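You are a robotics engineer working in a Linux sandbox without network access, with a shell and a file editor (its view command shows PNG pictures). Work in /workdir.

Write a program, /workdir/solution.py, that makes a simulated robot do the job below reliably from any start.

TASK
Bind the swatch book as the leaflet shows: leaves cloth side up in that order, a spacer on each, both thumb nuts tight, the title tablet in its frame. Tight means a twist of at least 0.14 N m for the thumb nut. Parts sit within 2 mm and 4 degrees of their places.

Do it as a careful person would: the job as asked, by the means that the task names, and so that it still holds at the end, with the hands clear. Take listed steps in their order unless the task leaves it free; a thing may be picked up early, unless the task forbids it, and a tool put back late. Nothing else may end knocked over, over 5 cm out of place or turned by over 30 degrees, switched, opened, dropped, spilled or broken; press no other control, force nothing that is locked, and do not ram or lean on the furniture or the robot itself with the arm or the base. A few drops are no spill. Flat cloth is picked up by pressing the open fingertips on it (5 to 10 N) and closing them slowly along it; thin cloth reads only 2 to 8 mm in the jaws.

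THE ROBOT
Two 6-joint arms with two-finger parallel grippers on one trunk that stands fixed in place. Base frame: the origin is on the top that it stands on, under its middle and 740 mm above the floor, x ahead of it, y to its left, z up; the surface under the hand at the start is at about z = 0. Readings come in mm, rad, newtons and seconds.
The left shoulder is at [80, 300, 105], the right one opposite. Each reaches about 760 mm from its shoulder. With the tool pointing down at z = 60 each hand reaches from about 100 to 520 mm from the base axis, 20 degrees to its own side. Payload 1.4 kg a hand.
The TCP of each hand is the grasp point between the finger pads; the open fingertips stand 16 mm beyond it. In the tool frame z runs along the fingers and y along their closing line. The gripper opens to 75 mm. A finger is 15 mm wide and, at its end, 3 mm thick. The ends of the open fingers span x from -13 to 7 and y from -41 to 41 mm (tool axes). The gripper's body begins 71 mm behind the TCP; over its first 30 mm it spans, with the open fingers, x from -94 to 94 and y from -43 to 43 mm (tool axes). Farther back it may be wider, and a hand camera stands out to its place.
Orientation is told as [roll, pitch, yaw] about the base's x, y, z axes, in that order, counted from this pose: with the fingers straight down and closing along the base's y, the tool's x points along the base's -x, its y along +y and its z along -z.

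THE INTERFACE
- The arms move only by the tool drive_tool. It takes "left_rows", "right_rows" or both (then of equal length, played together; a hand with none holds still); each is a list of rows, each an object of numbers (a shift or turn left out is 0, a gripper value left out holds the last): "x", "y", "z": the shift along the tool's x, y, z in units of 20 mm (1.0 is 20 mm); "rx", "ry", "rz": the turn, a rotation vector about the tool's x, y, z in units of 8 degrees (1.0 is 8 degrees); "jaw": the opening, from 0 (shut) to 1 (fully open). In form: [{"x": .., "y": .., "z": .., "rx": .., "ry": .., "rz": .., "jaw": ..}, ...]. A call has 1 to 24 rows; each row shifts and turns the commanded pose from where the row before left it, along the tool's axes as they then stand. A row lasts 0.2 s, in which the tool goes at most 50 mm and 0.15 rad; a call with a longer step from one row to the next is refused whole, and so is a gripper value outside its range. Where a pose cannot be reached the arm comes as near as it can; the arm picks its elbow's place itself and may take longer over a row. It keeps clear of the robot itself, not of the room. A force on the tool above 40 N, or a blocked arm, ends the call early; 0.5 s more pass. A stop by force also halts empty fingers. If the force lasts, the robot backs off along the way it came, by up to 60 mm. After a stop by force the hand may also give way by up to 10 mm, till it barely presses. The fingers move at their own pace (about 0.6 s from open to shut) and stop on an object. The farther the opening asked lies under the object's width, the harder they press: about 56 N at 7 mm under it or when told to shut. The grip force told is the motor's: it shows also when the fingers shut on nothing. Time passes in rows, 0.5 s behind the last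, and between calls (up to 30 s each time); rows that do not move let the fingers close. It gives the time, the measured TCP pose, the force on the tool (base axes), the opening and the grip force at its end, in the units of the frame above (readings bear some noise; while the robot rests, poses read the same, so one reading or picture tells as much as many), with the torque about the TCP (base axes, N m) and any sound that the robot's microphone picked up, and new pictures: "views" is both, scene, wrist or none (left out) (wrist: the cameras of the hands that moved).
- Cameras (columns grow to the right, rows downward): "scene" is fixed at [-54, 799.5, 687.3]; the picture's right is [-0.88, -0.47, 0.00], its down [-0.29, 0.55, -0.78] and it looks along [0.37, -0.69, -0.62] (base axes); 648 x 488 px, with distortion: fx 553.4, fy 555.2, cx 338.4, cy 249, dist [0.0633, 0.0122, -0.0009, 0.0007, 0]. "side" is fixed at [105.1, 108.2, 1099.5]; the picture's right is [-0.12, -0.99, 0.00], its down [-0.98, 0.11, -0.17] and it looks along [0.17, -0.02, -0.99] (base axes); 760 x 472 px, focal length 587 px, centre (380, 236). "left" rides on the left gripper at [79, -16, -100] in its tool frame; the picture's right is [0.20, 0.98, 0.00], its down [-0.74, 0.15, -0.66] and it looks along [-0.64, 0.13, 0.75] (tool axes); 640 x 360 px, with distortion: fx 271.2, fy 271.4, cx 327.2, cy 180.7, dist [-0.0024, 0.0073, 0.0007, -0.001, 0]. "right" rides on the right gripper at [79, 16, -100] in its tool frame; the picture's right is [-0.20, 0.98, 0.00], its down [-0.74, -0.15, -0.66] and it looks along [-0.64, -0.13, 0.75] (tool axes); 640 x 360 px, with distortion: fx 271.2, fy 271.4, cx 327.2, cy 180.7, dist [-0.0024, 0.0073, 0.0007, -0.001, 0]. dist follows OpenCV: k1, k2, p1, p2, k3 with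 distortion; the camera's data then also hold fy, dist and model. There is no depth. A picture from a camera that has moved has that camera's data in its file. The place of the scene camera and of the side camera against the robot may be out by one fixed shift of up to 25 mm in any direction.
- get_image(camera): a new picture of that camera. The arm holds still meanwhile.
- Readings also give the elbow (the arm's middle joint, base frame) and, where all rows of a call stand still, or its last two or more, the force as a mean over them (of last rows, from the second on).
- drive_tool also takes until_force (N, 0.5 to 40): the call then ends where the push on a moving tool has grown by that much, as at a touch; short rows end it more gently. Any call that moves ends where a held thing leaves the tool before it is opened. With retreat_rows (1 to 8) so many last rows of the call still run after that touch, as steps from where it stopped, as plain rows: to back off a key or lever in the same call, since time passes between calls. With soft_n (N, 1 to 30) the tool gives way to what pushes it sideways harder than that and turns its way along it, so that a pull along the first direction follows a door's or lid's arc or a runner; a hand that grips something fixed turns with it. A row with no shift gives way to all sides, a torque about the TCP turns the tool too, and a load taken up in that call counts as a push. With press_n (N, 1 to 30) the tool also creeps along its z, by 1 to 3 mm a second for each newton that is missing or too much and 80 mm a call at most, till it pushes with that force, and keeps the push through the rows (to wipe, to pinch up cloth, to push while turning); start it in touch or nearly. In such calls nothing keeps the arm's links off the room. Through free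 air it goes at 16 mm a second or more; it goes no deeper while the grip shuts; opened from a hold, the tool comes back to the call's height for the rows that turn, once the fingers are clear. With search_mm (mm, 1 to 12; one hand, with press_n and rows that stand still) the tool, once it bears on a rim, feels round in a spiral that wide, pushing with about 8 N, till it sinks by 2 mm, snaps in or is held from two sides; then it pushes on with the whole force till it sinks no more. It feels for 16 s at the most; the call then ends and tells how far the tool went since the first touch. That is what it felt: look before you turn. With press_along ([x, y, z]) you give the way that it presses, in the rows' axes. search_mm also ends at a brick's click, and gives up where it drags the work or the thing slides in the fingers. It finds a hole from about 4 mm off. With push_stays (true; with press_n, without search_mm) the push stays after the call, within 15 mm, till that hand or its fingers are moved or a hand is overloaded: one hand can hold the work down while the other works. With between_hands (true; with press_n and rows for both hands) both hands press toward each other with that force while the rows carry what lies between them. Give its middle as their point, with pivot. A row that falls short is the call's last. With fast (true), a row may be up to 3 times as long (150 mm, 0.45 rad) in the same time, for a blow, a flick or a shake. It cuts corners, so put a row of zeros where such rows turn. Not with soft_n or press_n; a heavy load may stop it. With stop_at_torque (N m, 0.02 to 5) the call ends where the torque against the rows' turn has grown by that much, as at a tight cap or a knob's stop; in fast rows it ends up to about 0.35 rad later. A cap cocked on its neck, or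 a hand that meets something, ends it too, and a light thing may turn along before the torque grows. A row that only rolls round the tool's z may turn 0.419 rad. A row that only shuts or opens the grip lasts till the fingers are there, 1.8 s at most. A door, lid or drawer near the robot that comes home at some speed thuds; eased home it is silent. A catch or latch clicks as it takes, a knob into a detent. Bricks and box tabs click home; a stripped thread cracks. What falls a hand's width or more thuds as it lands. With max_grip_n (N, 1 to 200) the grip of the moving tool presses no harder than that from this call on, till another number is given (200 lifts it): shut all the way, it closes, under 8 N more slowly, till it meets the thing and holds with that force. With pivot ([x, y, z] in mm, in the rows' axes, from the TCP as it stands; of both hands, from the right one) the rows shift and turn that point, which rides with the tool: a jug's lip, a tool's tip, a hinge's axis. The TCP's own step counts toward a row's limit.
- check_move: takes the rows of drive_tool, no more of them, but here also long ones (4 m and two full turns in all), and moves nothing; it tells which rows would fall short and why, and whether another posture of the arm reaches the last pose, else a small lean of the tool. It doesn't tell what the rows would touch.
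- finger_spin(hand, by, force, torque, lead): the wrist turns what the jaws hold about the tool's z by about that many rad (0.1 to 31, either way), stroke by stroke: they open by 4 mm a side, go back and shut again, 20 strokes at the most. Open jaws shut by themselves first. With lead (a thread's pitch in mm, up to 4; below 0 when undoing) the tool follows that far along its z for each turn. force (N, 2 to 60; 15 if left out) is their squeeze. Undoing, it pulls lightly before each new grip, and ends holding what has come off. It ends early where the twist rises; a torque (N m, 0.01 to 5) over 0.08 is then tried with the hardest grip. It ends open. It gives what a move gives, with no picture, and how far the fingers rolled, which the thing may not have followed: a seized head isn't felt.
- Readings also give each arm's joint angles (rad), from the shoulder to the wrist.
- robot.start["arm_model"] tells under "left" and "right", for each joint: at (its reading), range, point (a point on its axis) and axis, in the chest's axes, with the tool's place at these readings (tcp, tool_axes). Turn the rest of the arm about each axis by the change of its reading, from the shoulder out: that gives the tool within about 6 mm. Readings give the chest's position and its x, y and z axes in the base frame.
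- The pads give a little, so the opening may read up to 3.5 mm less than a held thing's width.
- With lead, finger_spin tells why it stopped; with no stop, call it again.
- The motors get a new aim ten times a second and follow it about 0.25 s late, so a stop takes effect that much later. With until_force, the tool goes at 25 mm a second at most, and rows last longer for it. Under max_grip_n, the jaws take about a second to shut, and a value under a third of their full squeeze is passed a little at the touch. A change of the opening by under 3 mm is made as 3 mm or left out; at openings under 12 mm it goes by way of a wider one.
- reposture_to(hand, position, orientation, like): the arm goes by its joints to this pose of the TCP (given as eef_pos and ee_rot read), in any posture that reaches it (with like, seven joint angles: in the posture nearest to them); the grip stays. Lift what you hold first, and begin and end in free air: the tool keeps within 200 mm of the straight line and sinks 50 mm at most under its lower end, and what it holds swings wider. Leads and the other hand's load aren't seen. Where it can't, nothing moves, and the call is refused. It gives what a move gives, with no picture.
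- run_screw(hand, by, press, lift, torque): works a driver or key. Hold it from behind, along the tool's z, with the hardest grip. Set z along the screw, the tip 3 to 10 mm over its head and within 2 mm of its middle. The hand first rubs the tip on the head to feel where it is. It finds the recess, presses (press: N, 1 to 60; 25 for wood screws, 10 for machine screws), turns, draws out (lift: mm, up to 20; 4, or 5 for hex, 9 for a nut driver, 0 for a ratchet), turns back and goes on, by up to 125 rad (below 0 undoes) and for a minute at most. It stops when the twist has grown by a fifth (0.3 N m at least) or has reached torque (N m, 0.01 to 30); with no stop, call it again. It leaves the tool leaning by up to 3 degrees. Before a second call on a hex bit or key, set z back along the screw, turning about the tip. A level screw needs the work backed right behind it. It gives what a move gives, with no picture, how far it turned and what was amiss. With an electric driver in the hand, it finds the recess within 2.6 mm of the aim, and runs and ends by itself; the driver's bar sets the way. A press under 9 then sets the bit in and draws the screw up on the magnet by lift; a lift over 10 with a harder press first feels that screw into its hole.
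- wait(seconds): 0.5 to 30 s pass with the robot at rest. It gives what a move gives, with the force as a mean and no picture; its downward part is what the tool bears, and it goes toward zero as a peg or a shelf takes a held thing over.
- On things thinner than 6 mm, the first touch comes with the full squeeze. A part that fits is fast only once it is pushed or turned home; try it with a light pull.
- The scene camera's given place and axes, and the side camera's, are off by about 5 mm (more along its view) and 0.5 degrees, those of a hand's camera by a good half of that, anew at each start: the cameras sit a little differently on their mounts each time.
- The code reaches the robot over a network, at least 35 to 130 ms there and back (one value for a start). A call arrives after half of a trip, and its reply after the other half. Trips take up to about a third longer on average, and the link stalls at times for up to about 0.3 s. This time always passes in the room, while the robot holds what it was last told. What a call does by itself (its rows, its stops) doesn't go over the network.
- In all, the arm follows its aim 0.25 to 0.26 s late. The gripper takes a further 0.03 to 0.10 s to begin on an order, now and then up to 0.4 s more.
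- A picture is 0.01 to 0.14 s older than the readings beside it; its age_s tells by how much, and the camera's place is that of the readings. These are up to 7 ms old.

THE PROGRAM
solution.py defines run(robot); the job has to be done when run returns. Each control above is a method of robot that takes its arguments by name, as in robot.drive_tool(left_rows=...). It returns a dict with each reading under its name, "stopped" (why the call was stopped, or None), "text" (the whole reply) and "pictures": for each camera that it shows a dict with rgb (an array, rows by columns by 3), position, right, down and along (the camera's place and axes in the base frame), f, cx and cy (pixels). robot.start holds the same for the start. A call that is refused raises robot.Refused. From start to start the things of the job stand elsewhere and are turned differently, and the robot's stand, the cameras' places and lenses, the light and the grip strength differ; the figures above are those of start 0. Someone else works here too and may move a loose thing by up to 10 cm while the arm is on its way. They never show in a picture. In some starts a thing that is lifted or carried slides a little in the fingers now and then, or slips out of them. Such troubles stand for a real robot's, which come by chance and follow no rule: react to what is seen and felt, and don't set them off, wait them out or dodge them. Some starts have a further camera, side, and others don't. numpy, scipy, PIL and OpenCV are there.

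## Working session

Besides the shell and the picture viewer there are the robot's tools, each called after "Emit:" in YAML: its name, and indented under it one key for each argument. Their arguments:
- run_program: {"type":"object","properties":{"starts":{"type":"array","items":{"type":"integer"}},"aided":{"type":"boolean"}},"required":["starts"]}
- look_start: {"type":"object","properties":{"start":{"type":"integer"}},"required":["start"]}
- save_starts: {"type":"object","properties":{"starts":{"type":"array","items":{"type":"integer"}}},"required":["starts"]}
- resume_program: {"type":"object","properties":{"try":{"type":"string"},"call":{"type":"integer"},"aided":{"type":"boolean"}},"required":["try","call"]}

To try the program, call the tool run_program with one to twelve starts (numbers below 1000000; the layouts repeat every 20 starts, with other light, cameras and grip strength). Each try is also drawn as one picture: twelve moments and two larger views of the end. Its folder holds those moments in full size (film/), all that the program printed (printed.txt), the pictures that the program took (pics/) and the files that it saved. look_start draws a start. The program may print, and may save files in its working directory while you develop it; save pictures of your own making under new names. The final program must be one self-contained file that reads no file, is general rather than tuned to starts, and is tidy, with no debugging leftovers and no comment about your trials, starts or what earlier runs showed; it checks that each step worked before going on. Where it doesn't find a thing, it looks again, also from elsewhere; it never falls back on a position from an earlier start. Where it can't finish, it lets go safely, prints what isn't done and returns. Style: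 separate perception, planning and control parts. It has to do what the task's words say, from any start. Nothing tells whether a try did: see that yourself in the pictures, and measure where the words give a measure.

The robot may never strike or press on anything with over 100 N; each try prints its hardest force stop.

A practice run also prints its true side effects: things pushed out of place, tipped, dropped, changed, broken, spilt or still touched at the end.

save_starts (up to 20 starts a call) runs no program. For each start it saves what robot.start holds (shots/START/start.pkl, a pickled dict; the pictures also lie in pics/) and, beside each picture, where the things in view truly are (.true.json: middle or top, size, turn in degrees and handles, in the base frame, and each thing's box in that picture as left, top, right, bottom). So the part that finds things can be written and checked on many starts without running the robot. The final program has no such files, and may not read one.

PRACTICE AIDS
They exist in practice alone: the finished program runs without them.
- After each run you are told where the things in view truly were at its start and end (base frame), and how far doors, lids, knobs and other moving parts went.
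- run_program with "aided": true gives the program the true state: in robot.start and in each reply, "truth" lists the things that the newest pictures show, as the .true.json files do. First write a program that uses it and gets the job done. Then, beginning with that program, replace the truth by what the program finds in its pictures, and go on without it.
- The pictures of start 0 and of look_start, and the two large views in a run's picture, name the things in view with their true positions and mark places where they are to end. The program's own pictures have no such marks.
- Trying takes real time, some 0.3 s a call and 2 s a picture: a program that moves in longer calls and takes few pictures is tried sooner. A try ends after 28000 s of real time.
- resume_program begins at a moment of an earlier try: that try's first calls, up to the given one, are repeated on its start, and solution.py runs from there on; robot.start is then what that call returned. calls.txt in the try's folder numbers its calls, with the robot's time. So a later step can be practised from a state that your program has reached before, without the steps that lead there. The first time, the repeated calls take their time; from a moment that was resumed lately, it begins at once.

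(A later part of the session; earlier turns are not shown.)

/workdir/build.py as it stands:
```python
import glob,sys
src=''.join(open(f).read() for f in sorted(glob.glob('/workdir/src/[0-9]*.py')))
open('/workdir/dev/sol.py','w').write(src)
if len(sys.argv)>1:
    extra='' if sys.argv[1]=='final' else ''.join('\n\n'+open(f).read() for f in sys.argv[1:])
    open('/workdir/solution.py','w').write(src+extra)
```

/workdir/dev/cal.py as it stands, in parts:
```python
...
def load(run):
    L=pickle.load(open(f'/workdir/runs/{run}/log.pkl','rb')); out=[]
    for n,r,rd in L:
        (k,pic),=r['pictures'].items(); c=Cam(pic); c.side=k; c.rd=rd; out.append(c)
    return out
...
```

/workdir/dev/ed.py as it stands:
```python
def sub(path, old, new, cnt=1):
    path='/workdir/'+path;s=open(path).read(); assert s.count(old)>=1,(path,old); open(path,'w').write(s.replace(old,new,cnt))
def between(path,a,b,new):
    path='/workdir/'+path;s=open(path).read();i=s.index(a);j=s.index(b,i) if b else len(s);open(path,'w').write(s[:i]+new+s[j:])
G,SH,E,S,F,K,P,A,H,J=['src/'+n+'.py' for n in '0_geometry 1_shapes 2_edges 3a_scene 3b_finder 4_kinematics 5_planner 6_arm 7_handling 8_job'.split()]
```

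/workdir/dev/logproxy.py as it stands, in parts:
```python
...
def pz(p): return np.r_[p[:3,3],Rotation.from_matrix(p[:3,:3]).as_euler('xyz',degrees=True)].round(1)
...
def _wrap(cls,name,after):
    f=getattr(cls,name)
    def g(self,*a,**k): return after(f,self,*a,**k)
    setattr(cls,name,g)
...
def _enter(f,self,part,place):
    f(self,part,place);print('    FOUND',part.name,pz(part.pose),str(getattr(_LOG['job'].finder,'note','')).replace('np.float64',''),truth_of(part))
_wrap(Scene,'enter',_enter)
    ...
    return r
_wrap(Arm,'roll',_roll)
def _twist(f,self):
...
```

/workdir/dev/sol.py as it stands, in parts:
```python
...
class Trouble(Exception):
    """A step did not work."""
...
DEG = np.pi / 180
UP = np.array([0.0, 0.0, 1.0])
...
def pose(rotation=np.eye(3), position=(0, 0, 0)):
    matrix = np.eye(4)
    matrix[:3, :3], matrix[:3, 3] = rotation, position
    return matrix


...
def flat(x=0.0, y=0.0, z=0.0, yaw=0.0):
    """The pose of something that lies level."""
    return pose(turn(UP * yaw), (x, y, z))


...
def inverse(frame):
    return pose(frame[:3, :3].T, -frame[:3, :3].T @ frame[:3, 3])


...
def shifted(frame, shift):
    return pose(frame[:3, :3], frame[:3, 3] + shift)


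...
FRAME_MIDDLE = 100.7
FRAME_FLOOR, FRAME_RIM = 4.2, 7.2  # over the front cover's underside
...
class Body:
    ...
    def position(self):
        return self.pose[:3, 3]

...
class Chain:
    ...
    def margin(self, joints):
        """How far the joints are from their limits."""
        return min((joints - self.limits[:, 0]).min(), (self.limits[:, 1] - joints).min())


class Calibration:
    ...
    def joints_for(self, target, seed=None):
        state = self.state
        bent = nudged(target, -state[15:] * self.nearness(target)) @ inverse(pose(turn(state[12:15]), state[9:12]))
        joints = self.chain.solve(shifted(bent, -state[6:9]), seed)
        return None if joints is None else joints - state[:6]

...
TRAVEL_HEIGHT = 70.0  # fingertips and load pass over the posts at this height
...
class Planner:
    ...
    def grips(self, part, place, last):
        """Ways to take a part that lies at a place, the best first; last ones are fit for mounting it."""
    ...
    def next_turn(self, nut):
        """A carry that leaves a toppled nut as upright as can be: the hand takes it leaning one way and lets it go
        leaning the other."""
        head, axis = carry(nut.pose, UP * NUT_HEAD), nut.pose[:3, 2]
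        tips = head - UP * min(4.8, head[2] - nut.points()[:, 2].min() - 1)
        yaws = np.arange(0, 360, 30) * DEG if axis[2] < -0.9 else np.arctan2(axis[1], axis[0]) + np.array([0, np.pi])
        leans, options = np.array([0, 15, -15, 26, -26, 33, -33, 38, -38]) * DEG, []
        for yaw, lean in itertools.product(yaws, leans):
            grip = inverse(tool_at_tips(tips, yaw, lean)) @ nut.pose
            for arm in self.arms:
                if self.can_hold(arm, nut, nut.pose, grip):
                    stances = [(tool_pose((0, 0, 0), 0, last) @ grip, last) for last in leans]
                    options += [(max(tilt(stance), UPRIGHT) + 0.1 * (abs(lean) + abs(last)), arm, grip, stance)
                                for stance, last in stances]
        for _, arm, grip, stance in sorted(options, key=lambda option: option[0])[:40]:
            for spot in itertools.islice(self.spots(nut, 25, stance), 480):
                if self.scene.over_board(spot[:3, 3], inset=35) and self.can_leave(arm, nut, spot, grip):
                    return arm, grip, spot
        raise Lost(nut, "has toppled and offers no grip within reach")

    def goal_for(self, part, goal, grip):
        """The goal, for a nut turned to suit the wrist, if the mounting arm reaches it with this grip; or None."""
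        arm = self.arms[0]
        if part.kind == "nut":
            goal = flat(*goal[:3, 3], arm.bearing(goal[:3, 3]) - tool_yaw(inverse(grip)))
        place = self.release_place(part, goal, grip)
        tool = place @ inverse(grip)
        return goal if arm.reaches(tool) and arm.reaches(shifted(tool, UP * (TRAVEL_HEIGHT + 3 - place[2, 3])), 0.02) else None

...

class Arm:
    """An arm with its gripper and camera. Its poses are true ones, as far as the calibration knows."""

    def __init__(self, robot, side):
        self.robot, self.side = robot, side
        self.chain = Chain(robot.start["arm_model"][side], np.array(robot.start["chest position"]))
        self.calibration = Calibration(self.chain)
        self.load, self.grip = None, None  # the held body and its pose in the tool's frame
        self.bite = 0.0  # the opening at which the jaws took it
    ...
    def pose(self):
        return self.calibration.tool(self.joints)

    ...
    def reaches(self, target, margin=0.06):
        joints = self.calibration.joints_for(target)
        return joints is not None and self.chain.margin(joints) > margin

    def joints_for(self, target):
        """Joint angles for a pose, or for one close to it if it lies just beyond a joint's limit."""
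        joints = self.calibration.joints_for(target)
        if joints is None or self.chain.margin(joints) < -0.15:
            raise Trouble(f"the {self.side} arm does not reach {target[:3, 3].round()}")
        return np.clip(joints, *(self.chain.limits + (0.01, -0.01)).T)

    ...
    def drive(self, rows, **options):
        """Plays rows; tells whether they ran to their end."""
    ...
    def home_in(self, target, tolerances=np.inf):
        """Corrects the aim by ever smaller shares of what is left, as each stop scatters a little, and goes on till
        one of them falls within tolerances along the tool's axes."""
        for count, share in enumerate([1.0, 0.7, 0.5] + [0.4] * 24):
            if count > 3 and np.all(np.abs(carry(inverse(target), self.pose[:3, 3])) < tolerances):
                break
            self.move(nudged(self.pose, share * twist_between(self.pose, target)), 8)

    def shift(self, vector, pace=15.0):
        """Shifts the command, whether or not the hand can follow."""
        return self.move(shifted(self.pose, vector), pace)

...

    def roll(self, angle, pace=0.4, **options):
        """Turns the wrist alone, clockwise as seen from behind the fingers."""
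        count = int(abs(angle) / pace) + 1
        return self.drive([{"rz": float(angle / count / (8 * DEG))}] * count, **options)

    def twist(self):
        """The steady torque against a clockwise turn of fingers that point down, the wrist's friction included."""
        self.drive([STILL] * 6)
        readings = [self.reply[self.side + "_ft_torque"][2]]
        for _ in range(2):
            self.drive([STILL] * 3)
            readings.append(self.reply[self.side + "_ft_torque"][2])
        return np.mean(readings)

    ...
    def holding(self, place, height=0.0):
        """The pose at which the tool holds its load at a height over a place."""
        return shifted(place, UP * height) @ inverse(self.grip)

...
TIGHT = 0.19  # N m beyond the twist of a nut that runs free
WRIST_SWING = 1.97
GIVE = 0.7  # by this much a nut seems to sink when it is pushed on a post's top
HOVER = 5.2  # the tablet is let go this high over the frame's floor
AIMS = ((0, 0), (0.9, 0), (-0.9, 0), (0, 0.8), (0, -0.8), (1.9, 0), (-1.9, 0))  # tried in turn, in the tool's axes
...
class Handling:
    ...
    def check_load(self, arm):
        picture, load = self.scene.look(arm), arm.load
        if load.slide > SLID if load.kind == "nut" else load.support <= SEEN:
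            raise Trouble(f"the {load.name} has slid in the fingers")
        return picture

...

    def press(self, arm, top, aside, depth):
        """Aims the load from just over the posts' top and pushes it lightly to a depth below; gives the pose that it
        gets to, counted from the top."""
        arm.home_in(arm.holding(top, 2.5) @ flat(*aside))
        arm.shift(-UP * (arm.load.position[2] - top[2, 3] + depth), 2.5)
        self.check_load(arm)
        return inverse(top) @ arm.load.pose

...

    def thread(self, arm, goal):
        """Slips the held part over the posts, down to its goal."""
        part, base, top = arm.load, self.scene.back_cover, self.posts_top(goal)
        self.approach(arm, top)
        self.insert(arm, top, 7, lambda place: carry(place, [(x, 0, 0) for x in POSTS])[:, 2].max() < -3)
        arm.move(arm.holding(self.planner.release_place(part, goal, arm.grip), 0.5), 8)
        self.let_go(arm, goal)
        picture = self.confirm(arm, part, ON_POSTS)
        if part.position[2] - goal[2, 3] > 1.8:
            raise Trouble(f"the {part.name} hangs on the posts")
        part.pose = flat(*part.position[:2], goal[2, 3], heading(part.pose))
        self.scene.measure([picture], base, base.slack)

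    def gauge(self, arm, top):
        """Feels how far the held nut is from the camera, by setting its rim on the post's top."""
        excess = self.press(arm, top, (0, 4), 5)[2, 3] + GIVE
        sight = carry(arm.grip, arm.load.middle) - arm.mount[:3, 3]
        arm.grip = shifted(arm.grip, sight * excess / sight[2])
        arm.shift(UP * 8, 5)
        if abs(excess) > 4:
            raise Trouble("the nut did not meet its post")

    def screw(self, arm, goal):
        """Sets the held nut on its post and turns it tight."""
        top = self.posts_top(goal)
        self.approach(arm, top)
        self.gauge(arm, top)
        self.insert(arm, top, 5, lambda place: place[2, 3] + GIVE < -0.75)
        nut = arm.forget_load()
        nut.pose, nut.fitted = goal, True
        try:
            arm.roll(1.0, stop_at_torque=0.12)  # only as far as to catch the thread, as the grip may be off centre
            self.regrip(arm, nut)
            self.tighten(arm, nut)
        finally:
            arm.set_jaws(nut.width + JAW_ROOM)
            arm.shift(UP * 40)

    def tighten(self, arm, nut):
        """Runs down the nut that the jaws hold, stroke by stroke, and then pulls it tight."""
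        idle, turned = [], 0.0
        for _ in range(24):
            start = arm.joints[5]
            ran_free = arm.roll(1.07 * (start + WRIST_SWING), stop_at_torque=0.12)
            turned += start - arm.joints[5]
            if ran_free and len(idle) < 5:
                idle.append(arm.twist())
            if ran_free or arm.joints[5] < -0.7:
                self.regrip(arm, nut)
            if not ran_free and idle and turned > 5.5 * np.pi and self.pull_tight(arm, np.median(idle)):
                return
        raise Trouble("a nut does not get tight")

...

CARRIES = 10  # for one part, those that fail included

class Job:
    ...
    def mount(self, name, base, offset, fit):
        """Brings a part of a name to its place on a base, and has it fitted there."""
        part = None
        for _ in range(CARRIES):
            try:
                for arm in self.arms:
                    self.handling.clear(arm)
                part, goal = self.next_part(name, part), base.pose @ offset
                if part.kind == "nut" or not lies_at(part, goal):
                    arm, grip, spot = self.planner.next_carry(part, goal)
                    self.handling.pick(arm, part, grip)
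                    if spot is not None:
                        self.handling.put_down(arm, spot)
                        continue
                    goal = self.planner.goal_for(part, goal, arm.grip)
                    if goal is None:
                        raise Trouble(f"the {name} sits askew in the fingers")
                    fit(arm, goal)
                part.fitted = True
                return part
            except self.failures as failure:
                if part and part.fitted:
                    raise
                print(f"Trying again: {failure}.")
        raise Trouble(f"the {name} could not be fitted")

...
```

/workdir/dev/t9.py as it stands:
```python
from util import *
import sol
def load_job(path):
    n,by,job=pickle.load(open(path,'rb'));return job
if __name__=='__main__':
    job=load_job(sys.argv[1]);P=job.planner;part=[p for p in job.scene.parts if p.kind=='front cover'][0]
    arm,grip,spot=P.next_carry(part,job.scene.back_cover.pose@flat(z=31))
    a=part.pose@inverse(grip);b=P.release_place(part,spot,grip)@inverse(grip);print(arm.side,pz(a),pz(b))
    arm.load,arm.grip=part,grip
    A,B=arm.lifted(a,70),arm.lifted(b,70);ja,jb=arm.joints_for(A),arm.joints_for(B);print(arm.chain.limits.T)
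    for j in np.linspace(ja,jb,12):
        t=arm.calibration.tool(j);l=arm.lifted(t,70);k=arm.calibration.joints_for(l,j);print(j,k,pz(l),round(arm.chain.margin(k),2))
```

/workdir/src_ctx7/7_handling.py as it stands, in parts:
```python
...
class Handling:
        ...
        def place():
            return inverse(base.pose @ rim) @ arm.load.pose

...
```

```bash
cd /workdir/dev && python - <<'E'
from ed import *
sub(P,"min(4.8, head[2]","min(7.5, head[2]")
sub(J,"CARRIES = 10","CARRIES = 14")
sub(H,'''GIVE = 0.7  # by this much a nut seems to sink when it is pushed on a post's top
''','')
sub(H,"excess = self.press(arm, top, (0, 4), 5)[2, 3] + GIVE","excess = self.press(arm, top, (-4.5, 0))[2, 3]")
sub(H,"self.insert(arm, top, 5, lambda place: place[2, 3] + GIVE < -0.75)","self.insert(arm, top, lambda place: place[2, 3] < -0.6)")
sub(H,"self.insert(arm, top, 7, lambda","self.insert(arm, top, lambda")
between(H,"    def press(self","    def thread(",'''    def press(self, arm, top, aside):
        """Aims the load from just over the posts' top and pushes it down lightly; gives the pose that it gets to,
        counted from the top."""
        arm.home_in(arm.holding(top, 2.5) @ flat(*aside))
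        arm.shift(-UP * (arm.load.position[2] - top[2, 3] + PUSH), 2.5)
        self.check_load(arm)
        return inverse(top) @ arm.load.pose

    def insert(self, arm, top, is_on):
        """Presses the load over the posts, and tries again a little aside till is_on holds for its pose."""
        for aside in AIMS:
            if is_on(self.press(arm, top, aside)):
                return
            arm.shift(UP * 8, 5)
        raise Trouble(f"the {arm.load.name} did not go on")

''')
sub(H,"WRIST_SWING = 1.97\n","WRIST_SWING = 1.97\nPUSH = 7.0  # the soft arm aims this far below the posts' top, which takes a few newtons\n")
sub(H,"arm.roll(1.0, stop_at_torque=0.12)  # only as far as to catch the thread, as the grip may be off centre","arm.stroke(1.0)  # only far enough to catch the thread, as the grip may be off centre")
sub(H,"arm.roll(1.07 * (start + WRIST_SWING), stop_at_torque=0.12)","arm.stroke(1.07 * (start + WRIST_SWING))")
between(A,"    def roll(self","    def twist(",'''    def roll(self, angle, pace=0.4):
        """Turns the wrist alone, clockwise as seen from behind the fingers."""
        return self.drive(roll_rows(angle, pace))

    def stroke(self, angle):
        """Rolls while bearing down a little, so as not to lift the work; tells whether it ran free."""
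        return self.drive([{"z": 0.15}] + roll_rows(angle, 0.4), stop_at_torque=0.12)

''')
sub(A,'''class Arm:''','''def roll_rows(angle, pace):
    count = int(abs(angle) / pace) + 1
    return [{"rz": float(angle / count / (8 * DEG))}] * count


class Arm:''')
sub(P,"def goal_for(self, part, goal, grip):","def goal_for(self, part, goal, grip, margin=0.06):")
sub(P,'''        return goal if arm.reaches(tool) and arm.reaches(shifted(tool, UP * (TRAVEL_HEIGHT + 3 - place[2, 3])), 0.02) else None''','''        over = shifted(tool, UP * (TRAVEL_HEIGHT + 3 - place[2, 3]))
        return goal if arm.reaches(tool, margin) and arm.reaches(over, margin - 0.04) else None''')
sub(J,"goal_for(part, goal, arm.grip)","goal_for(part, goal, arm.grip, margin=0.0)")
sub('dev/logproxy.py',"_wrap(Arm,'roll',_roll)","_wrap(Arm,'roll',_roll);_wrap(Arm,'stroke',_roll)")
E
cd .. && python build.py dev/logproxy.py && python -c "import solution" && cat > dev/w5.py <<'E'
from t9 import *
job=load_job('/workdir/runs/028_start34/state_0792.pkl');P=job.planner;sc=job.scene
t=[p for p in sc.parts if p.kind=='tablet'][0];goal=job.pile[-1].pose@flat(FRAME_MIDDLE,0,FRAME_FLOOR);a=job.arms[0]
for g in P.grips(t,t.pose,True)[:8]:
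    tool=goal@inverse(g)
    print(pz(tool),[(lambda j:None if j is None else round(a.chain.margin(j),2))(a.calibration.joints_for(shifted(tool,UP*h))) for h in (0,10,20,31,35,40)])
E
python build.py; cd dev; python w5.py | sed 's/np.float64//g'
```

```text
[318.5 -62.4  58.5 180.    0.   88.6] [(0.2), (0.16), (0.1), (0.04), (0.02), (-0.02)]
[318.7 -52.4  58.5 180.    0.   88.6] [(0.24), (0.2), (0.15), (0.1), (0.08), (0.05)]
[318.5 -62.   59.7 180.   15.   88.6] [(0.58), (0.54), (0.5), (0.46), (0.44), (0.42)]
[318.7 -52.   59.7 180.   15.   88.6] [(0.6), (0.56), (0.52), (0.48), (0.46), (0.44)]
[318.5 -60.1  59.9 180.   25.   88.6] [(0.81), (0.78), (0.74), (0.7), (0.68), (0.66)]
[318.8 -50.1  59.9 180.   25.   88.6] [(0.82), (0.78), (0.75), (0.7), (0.69), (0.67)]
[318.6 -58.1  59.7 180.   32.   88.6] [(0.98), (0.94), (0.9), (0.86), (0.84), (0.82)]
[318.8 -48.1  59.7 180.   32.   88.6] [(0.98), (0.94), (0.9), (0.86), (0.85), (0.83)]
```

```bash
cd /workdir && python build.py dev/logproxy.py && python -c "import solution"
```

```text
(no output)
```

Emit:
run_program:
  starts: [34,38,101,106,108,111,112,113,115,116,119,104]
  aided: true

```text
start 34: the program ran to its end; ended at 230 s after 107 calls; force stops 0; side effects: none; picture: runs/029_start34/film.png
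truly, at the start (base frame, mm): red swatch leaf middle [410.0, -315.0, 17.0], turned 0.0 degrees; card spacer middle [255.0, 370.0, 16.0], turned -90.0 degrees; yellow swatch leaf middle [410.0, 205.0, 17.0], turned 0.0 degrees; card spacer middle [255.0, 260.0, 16.0], turned -90.0 degrees; green swatch leaf middle [410.0, -405.0, 17.0], turned 0.0 degrees; card spacer middle [255.0, 150.0, 16.0], turned -90.0 degrees; blue swatch leaf middle [410.0, 385.0, 17.0], turned 0.0 degrees; card spacer middle [255.0, -280.0, 16.0], turned -90.0 degrees; purple swatch leaf middle [410.0, 295.0, 17.0], turned 0.0 degrees; card spacer middle [255.0, -390.0, 16.0], turned -90.0 degrees; front cover middle [412.0, -225.0, 18.0], turned 0.0 degrees; title tablet middle [455.0, 70.0, 17.0], turned -90.0 degrees; thumb nut middle [317.0, 135.0, 13.0], turned 92.0 degrees; thumb nut middle [505.0, 96.0, 13.0], turned 127.0 degrees; binding board middle [370.0, -10.0, 7.0], turned -90.0 degrees; back cover middle [330.0, -12.0, 28.0], turned -90.0 degrees
truly, at the end (base frame, mm): red swatch leaf middle [223.0, 1.0, 9.0], turned -90.0 degrees; card spacer middle [255.0, 370.0, 16.0], turned -90.0 degrees; yellow swatch leaf middle [410.0, 205.0, 17.0], turned 0.0 degrees; card spacer middle [255.0, 260.0, 16.0], turned -90.0 degrees; green swatch leaf middle [410.0, -405.0, 17.0], turned 0.0 degrees; card spacer middle [255.0, 150.0, 16.0], turned -90.0 degrees; blue swatch leaf middle [410.0, 385.0, 17.0], turned 0.0 degrees; card spacer middle [255.0, -280.0, 16.0], turned -90.0 degrees; purple swatch leaf middle [410.0, 295.0, 17.0], turned 0.0 degrees; card spacer middle [255.0, -390.0, 16.0], turned -90.0 degrees; front cover middle [412.0, -225.0, 18.0], turned 0.0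 degrees; title tablet middle [455.0, 70.0, 17.0], turned -90.0 degrees; thumb nut middle [317.0, 135.0, 13.0], turned 92.0 degrees; thumb nut middle [505.0, 96.0, 13.0], turned 127.0 degrees; back cover middle [330.0, -12.0, 28.0], turned -90.0 degrees; binding board middle [370.0, -10.0, 7.0], turned -90.0 degrees
Not done: _press() missing 1 required positional argument: 'depth'. Still to be fitted: red leaf, yellow leaf,
Traceback (most recent call last):
TypeError: _press() missing 1 required positional argument: 'depth'
END 107 t 229.7 cpu 90

start 38: the program ran to its end; ended at 169 s after 95 calls; force stops 0; side effects: none; picture: runs/029_start38/film.png
truly, at the start (base frame, mm): red swatch leaf middle [410.0, -265.0, 17.0], turned 0.0 degrees; card spacer middle [255.0, 420.0, 16.0], turned -90.0 degrees; yellow swatch leaf middle [410.0, 255.0, 17.0], turned 0.0 degrees; card spacer middle [255.0, 310.0, 16.0], turned -90.0 degrees; green swatch leaf middle [410.0, -355.0, 17.0], turned 0.0 degrees; card spacer middle [255.0, 200.0, 16.0], turned -90.0 degrees; blue swatch leaf middle [410.0, 435.0, 17.0], turned 0.0 degrees; card spacer middle [255.0, -230.0, 16.0], turned -90.0 degrees; purple swatch leaf middle [410.0, 345.0, 17.0], turned 0.0 degrees; card spacer middle [255.0, -340.0, 16.0], turned -90.0 degrees; front cover middle [412.0, -175.0, 18.0], turned 0.0 degrees; title tablet middle [455.0, 120.0, 17.0], turned -90.0 degrees; thumb nut middle [453.0, -114.0, 13.0], turned -173.0 degrees; thumb nut middle [480.0, -38.0, 13.0], turned 86.0 degrees; binding board middle [370.0, 40.0, 7.0], turned -90.0 degrees; back cover middle [330.0, 38.0, 28.0], turned -90.0 degrees
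truly, at the end (base frame, mm): red swatch leaf middle [226.0, 1.0, 9.0], turned -90.0 degrees; card spacer middle [255.0, 420.0, 16.0], turned -90.0 degrees; yellow swatch leaf middle [410.0, 255.0, 17.0], turned 0.0 degrees; card spacer middle [255.0, 310.0, 16.0], turned -90.0 degrees; green swatch leaf middle [410.0, -355.0, 17.0], turned 0.0 degrees; card spacer middle [255.0, 200.0, 16.0], turned -90.0 degrees; blue swatch leaf middle [410.0, 435.0, 17.0], turned 0.0 degrees; card spacer middle [255.0, -230.0, 16.0], turned -90.0 degrees; purple swatch leaf middle [410.0, 345.0, 17.0], turned 0.0 degrees; card spacer middle [255.0, -340.0, 16.0], turned -90.0 degrees; front cover middle [412.0, -175.0, 18.0], turned 0.0 degrees; title tablet middle [455.0, 120.0, 17.0], turned -90.0 degrees; thumb nut middle [453.0, -114.0, 13.0], turned -173.0 degrees; thumb nut middle [480.0, -38.0, 13.0], turned 86.0 degrees; back cover middle [330.0, 38.0, 28.0], turned -90.0 degrees; binding board middle [370.0, 40.0, 7.0], turned -90.0 degrees
Not done: _press() missing 1 required positional argument: 'depth'. Still to be fitted: red leaf, yellow leaf,
Traceback (most recent call last):
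TypeError: _press() missing 1 required positional argument: 'depth'
END 95 t 169.0 cpu 48

start 101: the program ran to its end; ended at 233 s after 108 calls; force stops 0; side effects: none; picture: runs/029_start101/film.png
truly, at the start (base frame, mm): red swatch leaf middle [410.0, -315.0, 17.0], turned 0.0 degrees; card spacer middle [255.0, 370.0, 16.0], turned -90.0 degrees; yellow swatch leaf middle [410.0, 205.0, 17.0], turned 0.0 degrees; card spacer middle [255.0, 260.0, 16.0], turned -90.0 degrees; green swatch leaf middle [410.0, -405.0, 17.0], turned 0.0 degrees; card spacer middle [255.0, 150.0, 16.0], turned -90.0 degrees; blue swatch leaf middle [410.0, 385.0, 17.0], turned 0.0 degrees; card spacer middle [255.0, -280.0, 16.0], turned -90.0 degrees; purple swatch leaf middle [410.0, 295.0, 17.0], turned 0.0 degrees; card spacer middle [255.0, -390.0, 16.0], turned -90.0 degrees; front cover middle [412.0, -225.0, 18.0], turned 0.0 degrees; title tablet middle [455.0, 70.0, 17.0], turned -90.0 degrees; thumb nut middle [405.0, 113.0, 13.0], turned 116.0 degrees; thumb nut middle [220.0, -100.0, 13.0], turned -71.0 degrees; binding board middle [370.0, -10.0, 7.0], turned -90.0 degrees; back cover middle [330.0, -12.0, 28.0], turned -90.0 degrees
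truly, at the end (base frame, mm): red swatch leaf middle [233.0, -37.0, 18.0], turned -100.0 degrees; card spacer middle [255.0, 370.0, 16.0], turned -90.0 degrees; yellow swatch leaf middle [410.0, 205.0, 17.0], turned 0.0 degrees; card spacer middle [255.0, 260.0, 16.0], turned -90.0 degrees; green swatch leaf middle [410.0, -405.0, 17.0], turned 0.0 degrees; card spacer middle [255.0, 150.0, 16.0], turned -90.0 degrees; blue swatch leaf middle [410.0, 385.0, 17.0], turned 0.0 degrees; card spacer middle [255.0, -280.0, 16.0], turned -90.0 degrees; purple swatch leaf middle [410.0, 295.0, 17.0], turned 0.0 degrees; card spacer middle [255.0, -390.0, 16.0], turned -90.0 degrees; front cover middle [412.0, -225.0, 18.0], turned 0.0 degrees; title tablet middle [455.0, 70.0, 17.0], turned -90.0 degrees; thumb nut middle [405.0, 113.0, 13.0], turned 116.0 degrees; thumb nut middle [220.0, -100.0, 13.0], turned -70.0 degrees; back cover middle [330.0, -12.0, 28.0], turned -90.0 degrees; binding board middle [370.0, -10.0, 7.0], turned -90.0 degrees
Not done: _press() missing 1 required positional argument: 'depth'. Still to be fitted: red leaf, yellow leaf,
Traceback (most recent call last):
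TypeError: _press() missing 1 required positional argument: 'depth'
END 108 t 232.5 cpu 86

start 106: the program ran to its end; ended at 203 s after 106 calls; force stops 0; side effects: none; picture: runs/029_start106/film.png
truly, at the start (base frame, mm): red swatch leaf middle [410.0, -265.0, 17.0], turned 0.0 degrees; card spacer middle [255.0, 420.0, 16.0], turned -90.0 degrees; yellow swatch leaf middle [410.0, 255.0, 17.0], turned 0.0 degrees; card spacer middle [255.0, 310.0, 16.0], turned -90.0 degrees; green swatch leaf middle [410.0, -355.0, 17.0], turned 0.0 degrees; card spacer middle [255.0, 200.0, 16.0], turned -90.0 degrees; blue swatch leaf middle [410.0, 435.0, 17.0], turned 0.0 degrees; card spacer middle [255.0, -230.0, 16.0], turned -90.0 degrees; purple swatch leaf middle [410.0, 345.0, 17.0], turned 0.0 degrees; card spacer middle [255.0, -340.0, 16.0], turned -90.0 degrees; front cover middle [412.0, -175.0, 18.0], turned 0.0 degrees; title tablet middle [455.0, 120.0, 17.0], turned -90.0 degrees; thumb nut middle [239.0, 44.0, 13.0], turned -89.0 degrees; thumb nut middle [442.0, 58.0, 13.0], turned -163.0 degrees; binding board middle [370.0, 40.0, 7.0], turned -90.0 degrees; back cover middle [330.0, 38.0, 28.0], turned -90.0 degrees
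truly, at the end (base frame, mm): red swatch leaf middle [226.0, -34.0, 9.0], turned -50.0 degrees; card spacer middle [255.0, 420.0, 16.0], turned -90.0 degrees; yellow swatch leaf middle [410.0, 255.0, 17.0], turned 0.0 degrees; card spacer middle [255.0, 310.0, 16.0], turned -90.0 degrees; green swatch leaf middle [410.0, -355.0, 17.0], turned 0.0 degrees; card spacer middle [255.0, 200.0, 16.0], turned -90.0 degrees; blue swatch leaf middle [410.0, 435.0, 17.0], turned 0.0 degrees; card spacer middle [255.0, -230.0, 16.0], turned -90.0 degrees; purple swatch leaf middle [410.0, 345.0, 17.0], turned 0.0 degrees; card spacer middle [255.0, -340.0, 16.0], turned -90.0 degrees; front cover middle [412.0, -175.0, 18.0], turned 0.0 degrees; title tablet middle [455.0, 120.0, 17.0], turned -90.0 degrees; thumb nut middle [239.0, 44.0, 13.0], turned -89.0 degrees; thumb nut middle [442.0, 58.0, 13.0], turned -163.0 degrees; back cover middle [330.0, 38.0, 28.0], turned -90.0 degrees; binding board middle [370.0, 40.0, 7.0], turned -90.0 degrees
Not done: _press() missing 1 required positional argument: 'depth'. Still to be fitted: red leaf, yellow leaf,
Traceback (most recent call last):
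TypeError: _press() missing 1 required positional argument: 'depth'
END 106 t 203.2 cpu 54

start 108: the program ran to its end; ended at 218 s after 102 calls; force stops 0; side effects: none; picture: runs/029_start108/film.png
truly, at the start (base frame, mm): red swatch leaf middle [410.0, -215.0, 17.0], turned 0.0 degrees; card spacer middle [255.0, 470.0, 16.0], turned -90.0 degrees; yellow swatch leaf middle [410.0, 305.0, 17.0], turned 0.0 degrees; card spacer middle [255.0, 360.0, 16.0], turned -90.0 degrees; green swatch leaf middle [410.0, -305.0, 17.0], turned 0.0 degrees; card spacer middle [255.0, 250.0, 16.0], turned -90.0 degrees; blue swatch leaf middle [410.0, 485.0, 17.0], turned 0.0 degrees; card spacer middle [255.0, -180.0, 16.0], turned -90.0 degrees; purple swatch leaf middle [410.0, 395.0, 17.0], turned 0.0 degrees; card spacer middle [255.0, -290.0, 16.0], turned -90.0 degrees; front cover middle [412.0, -125.0, 18.0], turned 0.0 degrees; title tablet middle [455.0, 170.0, 17.0], turned -90.0 degrees; thumb nut middle [250.0, 169.0, 13.0], turned -151.0 degrees; thumb nut middle [225.0, 81.0, 13.0], turned 2.0 degrees; binding board middle [370.0, 90.0, 7.0], turned -90.0 degrees; back cover middle [330.0, 88.0, 28.0], turned -90.0 degrees
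truly, at the end (base frame, mm): red swatch leaf middle [226.0, -8.0, 9.0], turned -50.0 degrees; card spacer middle [255.0, 470.0, 16.0], turned -90.0 degrees; yellow swatch leaf middle [410.0, 305.0, 17.0], turned 0.0 degrees; card spacer middle [255.0, 360.0, 16.0], turned -90.0 degrees; green swatch leaf middle [410.0, -305.0, 17.0], turned 0.0 degrees; card spacer middle [255.0, 250.0, 16.0], turned -90.0 degrees; blue swatch leaf middle [410.0, 485.0, 17.0], turned 0.0 degrees; card spacer middle [255.0, -180.0, 16.0], turned -90.0 degrees; purple swatch leaf middle [410.0, 395.0, 17.0], turned 0.0 degrees; card spacer middle [255.0, -290.0, 16.0], turned -90.0 degrees; front cover middle [412.0, -125.0, 18.0], turned 0.0 degrees; title tablet middle [455.0, 170.0, 17.0], turned -90.0 degrees; thumb nut middle [250.0, 169.0, 13.0], turned -151.0 degrees; thumb nut middle [225.0, 81.0, 13.0], turned 2.0 degrees; back cover middle [330.0, 88.0, 28.0], turned -90.0 degrees; binding board middle [370.0, 90.0, 7.0], turned -90.0 degrees
Not done: _press() missing 1 required positional argument: 'depth'. Still to be fitted: red leaf, yellow leaf,
Traceback (most recent call last):
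TypeError: _press() missing 1 required positional argument: 'depth'
END 102 t 218.1 cpu 70

start 111: the program ran to its end; ended at 224 s after 110 calls; force stops 0; side effects: none; picture: runs/029_start111/film.png
truly, at the start (base frame, mm): red swatch leaf middle [410.0, -315.0, 17.0], turned 0.0 degrees; card spacer middle [255.0, 370.0, 16.0], turned -90.0 degrees; yellow swatch leaf middle [410.0, 205.0, 17.0], turned 0.0 degrees; card spacer middle [255.0, 260.0, 16.0], turned -90.0 degrees; green swatch leaf middle [410.0, -405.0, 17.0], turned 0.0 degrees; card spacer middle [255.0, 150.0, 16.0], turned -90.0 degrees; blue swatch leaf middle [410.0, 385.0, 17.0], turned 0.0 degrees; card spacer middle [255.0, -280.0, 16.0], turned -90.0 degrees; purple swatch leaf middle [410.0, 295.0, 17.0], turned 0.0 degrees; card spacer middle [255.0, -390.0, 16.0], turned -90.0 degrees; front cover middle [412.0, -225.0, 18.0], turned 0.0 degrees; title tablet middle [455.0, 70.0, 17.0], turned -90.0 degrees; thumb nut middle [361.0, -141.0, 13.0], turned -153.0 degrees; thumb nut middle [433.0, -1.0, 13.0], turned 73.0 degrees; binding board middle [370.0, -10.0, 7.0], turned -90.0 degrees; back cover middle [330.0, -12.0, 28.0], turned -90.0 degrees
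truly, at the end (base frame, mm): red swatch leaf middle [227.0, 1.0, 9.0], turned -90.0 degrees; card spacer middle [255.0, 370.0, 16.0], turned -90.0 degrees; yellow swatch leaf middle [410.0, 205.0, 17.0], turned 0.0 degrees; card spacer middle [255.0, 260.0, 16.0], turned -90.0 degrees; green swatch leaf middle [410.0, -405.0, 17.0], turned 0.0 degrees; card spacer middle [255.0, 150.0, 16.0], turned -90.0 degrees; blue swatch leaf middle [410.0, 385.0, 17.0], turned 0.0 degrees; card spacer middle [255.0, -280.0, 16.0], turned -90.0 degrees; purple swatch leaf middle [410.0, 295.0, 17.0], turned 0.0 degrees; card spacer middle [255.0, -390.0, 16.0], turned -90.0 degrees; front cover middle [412.0, -225.0, 18.0], turned 0.0 degrees; title tablet middle [455.0, 70.0, 17.0], turned -90.0 degrees; thumb nut middle [361.0, -141.0, 13.0], turned -153.0 degrees; thumb nut middle [433.0, -1.0, 13.0], turned 73.0 degrees; back cover middle [330.0, -12.0, 28.0], turned -90.0 degrees; binding board middle [370.0, -10.0, 7.0], turned -90.0 degrees
Not done: _press() missing 1 required positional argument: 'depth'. Still to be fitted: red leaf, yellow leaf,
Traceback (most recent call last):
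TypeError: _press() missing 1 required positional argument: 'depth'
END 110 t 223.7 cpu 72

start 112: the program ran to its end; ended at 199 s after 105 calls; force stops 0; side effects: none; picture: runs/029_start112/film.png
truly, at the start (base frame, mm): red swatch leaf middle [410.0, -265.0, 17.0], turned 0.0 degrees; card spacer middle [255.0, 420.0, 16.0], turned -90.0 degrees; yellow swatch leaf middle [410.0, 255.0, 17.0], turned 0.0 degrees; card spacer middle [255.0, 310.0, 16.0], turned -90.0 degrees; green swatch leaf middle [410.0, -355.0, 17.0], turned 0.0 degrees; card spacer middle [255.0, 200.0, 16.0], turned -90.0 degrees; blue swatch leaf middle [410.0, 435.0, 17.0], turned 0.0 degrees; card spacer middle [255.0, -230.0, 16.0], turned -90.0 degrees; purple swatch leaf middle [410.0, 345.0, 17.0], turned 0.0 degrees; card spacer middle [255.0, -340.0, 16.0], turned -90.0 degrees; front cover middle [412.0, -175.0, 18.0], turned 0.0 degrees; title tablet middle [455.0, 120.0, 17.0], turned -90.0 degrees; thumb nut middle [193.0, 126.0, 11.0], turned -93.0 degrees; thumb nut middle [435.0, -17.0, 13.0], turned -152.0 degrees; binding board middle [370.0, 40.0, 7.0], turned -90.0 degrees; back cover middle [330.0, 38.0, 28.0], turned -90.0 degrees
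truly, at the end (base frame, mm): red swatch leaf middle [226.0, -9.0, 9.0], turned -90.0 degrees; card spacer middle [255.0, 420.0, 16.0], turned -90.0 degrees; yellow swatch leaf middle [410.0, 255.0, 17.0], turned 0.0 degrees; card spacer middle [255.0, 310.0, 16.0], turned -90.0 degrees; green swatch leaf middle [410.0, -355.0, 17.0], turned 0.0 degrees; card spacer middle [255.0, 200.0, 16.0], turned -90.0 degrees; blue swatch leaf middle [410.0, 435.0, 17.0], turned 0.0 degrees; card spacer middle [255.0, -230.0, 16.0], turned -90.0 degrees; purple swatch leaf middle [410.0, 345.0, 17.0], turned 0.0 degrees; card spacer middle [255.0, -340.0, 16.0], turned -90.0 degrees; front cover middle [412.0, -175.0, 18.0], turned 0.0 degrees; title tablet middle [455.0, 120.0, 17.0], turned -90.0 degrees; thumb nut middle [193.0, 126.0, 11.0], turned -93.0 degrees; thumb nut middle [435.0, -17.0, 13.0], turned -152.0 degrees; back cover middle [330.0, 38.0, 28.0], turned -90.0 degrees; binding board middle [370.0, 40.0, 7.0], turned -90.0 degrees
solution.py:2049: UserWarning: Gimbal lock detected. Setting third angle to zero since it is not possible to uniquely determine all angles.
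  def g(self,*a,**k): return after(f,self,*a,**k)
Not done: _press() missing 1 required positional argument: 'depth'. Still to be fitted: red leaf, yellow leaf,
Traceback (most recent call last):
TypeError: _press() missing 1 required positional argument: 'depth'
END 105 t 199.4 cpu 55

start 113: the program ran to its end; ended at 203 s after 103 calls; force stops 0; side effects: none; picture: runs/029_start113/film.png
truly, at the start (base frame, mm): red swatch leaf middle [410.0, -265.0, 17.0], turned 0.0 degrees; card spacer middle [255.0, 420.0, 16.0], turned -90.0 degrees; yellow swatch leaf middle [410.0, 255.0, 17.0], turned 0.0 degrees; card spacer middle [255.0, 310.0, 16.0], turned -90.0 degrees; green swatch leaf middle [410.0, -355.0, 17.0], turned 0.0 degrees; card spacer middle [255.0, 200.0, 16.0], turned -90.0 degrees; blue swatch leaf middle [410.0, 435.0, 17.0], turned 0.0 degrees; card spacer middle [255.0, -230.0, 16.0], turned -90.0 degrees; purple swatch leaf middle [410.0, 345.0, 17.0], turned 0.0 degrees; card spacer middle [255.0, -340.0, 16.0], turned -90.0 degrees; front cover middle [412.0, -175.0, 18.0], turned 0.0 degrees; title tablet middle [455.0, 120.0, 17.0], turned -90.0 degrees; thumb nut middle [325.0, -86.0, 13.0], turned 170.0 degrees; thumb nut middle [398.0, 198.0, 13.0], turned -171.0 degrees; binding board middle [370.0, 40.0, 7.0], turned -90.0 degrees; back cover middle [330.0, 38.0, 28.0], turned -90.0 degrees
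truly, at the end (base frame, mm): red swatch leaf middle [225.0, 2.0, 9.0], turned -90.0 degrees; card spacer middle [255.0, 420.0, 16.0], turned -90.0 degrees; yellow swatch leaf middle [410.0, 255.0, 17.0], turned 0.0 degrees; card spacer middle [255.0, 310.0, 16.0], turned -90.0 degrees; green swatch leaf middle [410.0, -355.0, 17.0], turned 0.0 degrees; card spacer middle [255.0, 200.0, 16.0], turned -90.0 degrees; blue swatch leaf middle [410.0, 435.0, 17.0], turned 0.0 degrees; card spacer middle [255.0, -230.0, 16.0], turned -90.0 degrees; purple swatch leaf middle [410.0, 345.0, 17.0], turned 0.0 degrees; card spacer middle [255.0, -340.0, 16.0], turned -90.0 degrees; front cover middle [412.0, -175.0, 18.0], turned 0.0 degrees; title tablet middle [455.0, 120.0, 17.0], turned -90.0 degrees; thumb nut middle [325.0, -86.0, 13.0], turned 170.0 degrees; thumb nut middle [398.0, 198.0, 13.0], turned -171.0 degrees; back cover middle [330.0, 38.0, 28.0], turned -90.0 degrees; binding board middle [370.0, 40.0, 7.0], turned -90.0 degrees
Not done: _press() missing 1 required positional argument: 'depth'. Still to be fitted: red leaf, yellow leaf,
Traceback (most recent call last):
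TypeError: _press() missing 1 required positional argument: 'depth'
END 103 t 202.5 cpu 60

start 115: the program ran to its end; ended at 236 s after 111 calls; force stops 0; side effects: none; picture: runs/029_start115/film.png
truly, at the start (base frame, mm): red swatch leaf middle [410.0, -215.0, 17.0], turned 0.0 degrees; card spacer middle [255.0, 470.0, 16.0], turned -90.0 degrees; yellow swatch leaf middle [410.0, 305.0, 17.0], turned 0.0 degrees; card spacer middle [255.0, 360.0, 16.0], turned -90.0 degrees; green swatch leaf middle [410.0, -305.0, 17.0], turned 0.0 degrees; card spacer middle [255.0, 250.0, 16.0], turned -90.0 degrees; blue swatch leaf middle [410.0, 485.0, 17.0], turned 0.0 degrees; card spacer middle [255.0, -180.0, 16.0], turned -90.0 degrees; purple swatch leaf middle [410.0, 395.0, 17.0], turned 0.0 degrees; card spacer middle [255.0, -290.0, 16.0], turned -90.0 degrees; front cover middle [412.0, -125.0, 18.0], turned 0.0 degrees; title tablet middle [455.0, 170.0, 17.0], turned -90.0 degrees; thumb nut middle [385.0, 17.0, 13.0], turned -175.0 degrees; thumb nut middle [395.0, 171.0, 13.0], turned 119.0 degrees; binding board middle [370.0, 90.0, 7.0], turned -90.0 degrees; back cover middle [330.0, 88.0, 28.0], turned -90.0 degrees
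truly, at the end (base frame, mm): red swatch leaf middle [226.0, -8.0, 9.0], turned -90.0 degrees; card spacer middle [255.0, 470.0, 16.0], turned -90.0 degrees; yellow swatch leaf middle [410.0, 305.0, 17.0], turned 0.0 degrees; card spacer middle [255.0, 360.0, 16.0], turned -90.0 degrees; green swatch leaf middle [410.0, -305.0, 17.0], turned 0.0 degrees; card spacer middle [255.0, 250.0, 16.0], turned -90.0 degrees; blue swatch leaf middle [410.0, 485.0, 17.0], turned 0.0 degrees; card spacer middle [255.0, -180.0, 16.0], turned -90.0 degrees; purple swatch leaf middle [410.0, 395.0, 17.0], turned 0.0 degrees; card spacer middle [255.0, -290.0, 16.0], turned -90.0 degrees; front cover middle [412.0, -125.0, 18.0], turned 0.0 degrees; title tablet middle [455.0, 170.0, 17.0], turned -90.0 degrees; thumb nut middle [385.0, 17.0, 13.0], turned -175.0 degrees; thumb nut middle [395.0, 171.0, 13.0], turned 120.0 degrees; back cover middle [330.0, 88.0, 28.0], turned -90.0 degrees; binding board middle [370.0, 90.0, 7.0], turned -90.0 degrees
Not done: _press() missing 1 required positional argument: 'depth'. Still to be fitted: red leaf, yellow leaf,
Traceback (most recent call last):
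TypeError: _press() missing 1 required positional argument: 'depth'
END 111 t 235.9 cpu 87

start 116: the program ran to its end; ended at 206 s after 103 calls; force stops 0; side effects: none; picture: runs/029_start116/film.png
truly, at the start (base frame, mm): red swatch leaf middle [410.0, -265.0, 17.0], turned 0.0 degrees; card spacer middle [255.0, 420.0, 16.0], turned -90.0 degrees; yellow swatch leaf middle [410.0, 255.0, 17.0], turned 0.0 degrees; card spacer middle [255.0, 310.0, 16.0], turned -90.0 degrees; green swatch leaf middle [410.0, -355.0, 17.0], turned 0.0 degrees; card spacer middle [255.0, 200.0, 16.0], turned -90.0 degrees; blue swatch leaf middle [410.0, 435.0, 17.0], turned 0.0 degrees; card spacer middle [255.0, -230.0, 16.0], turned -90.0 degrees; purple swatch leaf middle [410.0, 345.0, 17.0], turned 0.0 degrees; card spacer middle [255.0, -340.0, 16.0], turned -90.0 degrees; front cover middle [412.0, -175.0, 18.0], turned 0.0 degrees; title tablet middle [455.0, 120.0, 17.0], turned -90.0 degrees; thumb nut middle [499.0, -69.0, 13.0], turned -24.0 degrees; thumb nut middle [392.0, 25.0, 13.0], turned -28.0 degrees; binding board middle [370.0, 40.0, 7.0], turned -90.0 degrees; back cover middle [330.0, 38.0, 28.0], turned -90.0 degrees
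truly, at the end (base frame, mm): red swatch leaf middle [225.0, -9.0, 9.0], turned -90.0 degrees; card spacer middle [255.0, 420.0, 16.0], turned -90.0 degrees; yellow swatch leaf middle [410.0, 255.0, 17.0], turned 0.0 degrees; card spacer middle [255.0, 310.0, 16.0], turned -90.0 degrees; green swatch leaf middle [410.0, -355.0, 17.0], turned 0.0 degrees; card spacer middle [255.0, 200.0, 16.0], turned -90.0 degrees; blue swatch leaf middle [410.0, 435.0, 17.0], turned 0.0 degrees; card spacer middle [255.0, -230.0, 16.0], turned -90.0 degrees; purple swatch leaf middle [410.0, 345.0, 17.0], turned 0.0 degrees; card spacer middle [255.0, -340.0, 16.0], turned -90.0 degrees; front cover middle [412.0, -175.0, 18.0], turned 0.0 degrees; title tablet middle [455.0, 120.0, 17.0], turned -90.0 degrees; thumb nut middle [499.0, -69.0, 13.0], turned -24.0 degrees; thumb nut middle [392.0, 25.0, 13.0], turned -28.0 degrees; back cover middle [330.0, 38.0, 28.0], turned -90.0 degrees; binding board middle [370.0, 40.0, 7.0], turned -90.0 degrees
Not done: _press() missing 1 required positional argument: 'depth'. Still to be fitted: red leaf, yellow leaf,
Traceback (most recent call last):
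TypeError: _press() missing 1 required positional argument: 'depth'
END 103 t 206.2 cpu 62

start 119: the program ran to its end; ended at 232 s after 111 calls; force stops 0; side effects: none; picture: runs/029_start119/film.png
truly, at the start (base frame, mm): red swatch leaf middle [410.0, -315.0, 17.0], turned 0.0 degrees; card spacer middle [255.0, 370.0, 16.0], turned -90.0 degrees; yellow swatch leaf middle [410.0, 205.0, 17.0], turned 0.0 degrees; card spacer middle [255.0, 260.0, 16.0], turned -90.0 degrees; green swatch leaf middle [410.0, -405.0, 17.0], turned 0.0 degrees; card spacer middle [255.0, 150.0, 16.0], turned -90.0 degrees; blue swatch leaf middle [410.0, 385.0, 17.0], turned 0.0 degrees; card spacer middle [255.0, -280.0, 16.0], turned -90.0 degrees; purple swatch leaf middle [410.0, 295.0, 17.0], turned 0.0 degrees; card spacer middle [255.0, -390.0, 16.0], turned -90.0 degrees; front cover middle [412.0, -225.0, 18.0], turned 0.0 degrees; title tablet middle [455.0, 70.0, 17.0], turned -90.0 degrees; thumb nut middle [483.0, -85.0, 13.0], turned 91.0 degrees; thumb nut middle [388.0, 2.0, 13.0], turned -51.0 degrees; binding board middle [370.0, -10.0, 7.0], turned -90.0 degrees; back cover middle [330.0, -12.0, 28.0], turned -90.0 degrees
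truly, at the end (base frame, mm): red swatch leaf middle [225.0, 1.0, 9.0], turned -90.0 degrees; card spacer middle [255.0, 370.0, 16.0], turned -90.0 degrees; yellow swatch leaf middle [410.0, 205.0, 17.0], turned 0.0 degrees; card spacer middle [255.0, 260.0, 16.0], turned -90.0 degrees; green swatch leaf middle [410.0, -405.0, 17.0], turned 0.0 degrees; card spacer middle [255.0, 150.0, 16.0], turned -90.0 degrees; blue swatch leaf middle [410.0, 385.0, 17.0], turned 0.0 degrees; card spacer middle [255.0, -280.0, 16.0], turned -90.0 degrees; purple swatch leaf middle [410.0, 295.0, 17.0], turned 0.0 degrees; card spacer middle [255.0, -390.0, 16.0], turned -90.0 degrees; front cover middle [412.0, -225.0, 18.0], turned 0.0 degrees; title tablet middle [455.0, 70.0, 17.0], turned -90.0 degrees; thumb nut middle [483.0, -85.0, 13.0], turned 91.0 degrees; thumb nut middle [388.0, 2.0, 13.0], turned -51.0 degrees; back cover middle [330.0, -12.0, 28.0], turned -90.0 degrees; binding board middle [370.0, -10.0, 7.0], turned -90.0 degrees
Not done: _press() missing 1 required positional argument: 'depth'. Still to be fitted: red leaf, yellow leaf,
Traceback (most recent call last):
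TypeError: _press() missing 1 required positional argument: 'depth'
END 111 t 232.1 cpu 72

start 104: the program ran to its end; ended at 204 s after 104 calls; force stops 0; side effects: none; picture: runs/029_start104/film.png
truly, at the start (base frame, mm): red swatch leaf middle [410.0, -265.0, 17.0], turned 0.0 degrees; card spacer middle [255.0, 420.0, 16.0], turned -90.0 degrees; yellow swatch leaf middle [410.0, 255.0, 17.0], turned 0.0 degrees; card spacer middle [255.0, 310.0, 16.0], turned -90.0 degrees; green swatch leaf middle [410.0, -355.0, 17.0], turned 0.0 degrees; card spacer middle [255.0, 200.0, 16.0], turned -90.0 degrees; blue swatch leaf middle [410.0, 435.0, 17.0], turned 0.0 degrees; card spacer middle [255.0, -230.0, 16.0], turned -90.0 degrees; purple swatch leaf middle [410.0, 345.0, 17.0], turned 0.0 degrees; card spacer middle [255.0, -340.0, 16.0], turned -90.0 degrees; front cover middle [412.0, -175.0, 18.0], turned 0.0 degrees; title tablet middle [455.0, 120.0, 17.0], turned -90.0 degrees; thumb nut middle [381.0, -97.0, 13.0], turned -107.0 degrees; thumb nut middle [258.0, 68.0, 13.0], turned -144.0 degrees; binding board middle [370.0, 40.0, 7.0], turned -90.0 degrees; back cover middle [330.0, 38.0, 28.0], turned -90.0 degrees
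truly, at the end (base frame, mm): red swatch leaf middle [225.0, -10.0, 9.0], turned -60.0 degrees; card spacer middle [255.0, 420.0, 16.0], turned -90.0 degrees; yellow swatch leaf middle [410.0, 255.0, 17.0], turned 0.0 degrees; card spacer middle [255.0, 310.0, 16.0], turned -90.0 degrees; green swatch leaf middle [410.0, -355.0, 17.0], turned 0.0 degrees; card spacer middle [255.0, 200.0, 16.0], turned -90.0 degrees; blue swatch leaf middle [410.0, 435.0, 17.0], turned 0.0 degrees; card spacer middle [255.0, -230.0, 16.0], turned -90.0 degrees; purple swatch leaf middle [410.0, 345.0, 17.0], turned 0.0 degrees; card spacer middle [255.0, -340.0, 16.0], turned -90.0 degrees; front cover middle [412.0, -175.0, 18.0], turned 0.0 degrees; title tablet middle [455.0, 120.0, 17.0], turned -90.0 degrees; thumb nut middle [381.0, -97.0, 13.0], turned -107.0 degrees; thumb nut middle [258.0, 68.0, 13.0], turned -144.0 degrees; back cover middle [330.0, 38.0, 28.0], turned -90.0 degrees; binding board middle [370.0, 40.0, 7.0], turned -90.0 degrees
Not done: _press() missing 1 required positional argument: 'depth'. Still to be fitted: red leaf, yellow leaf,
Traceback (most recent call last):
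TypeError: _press() missing 1 required positional argument: 'depth'
END 104 t 203.6 cpu 60
```

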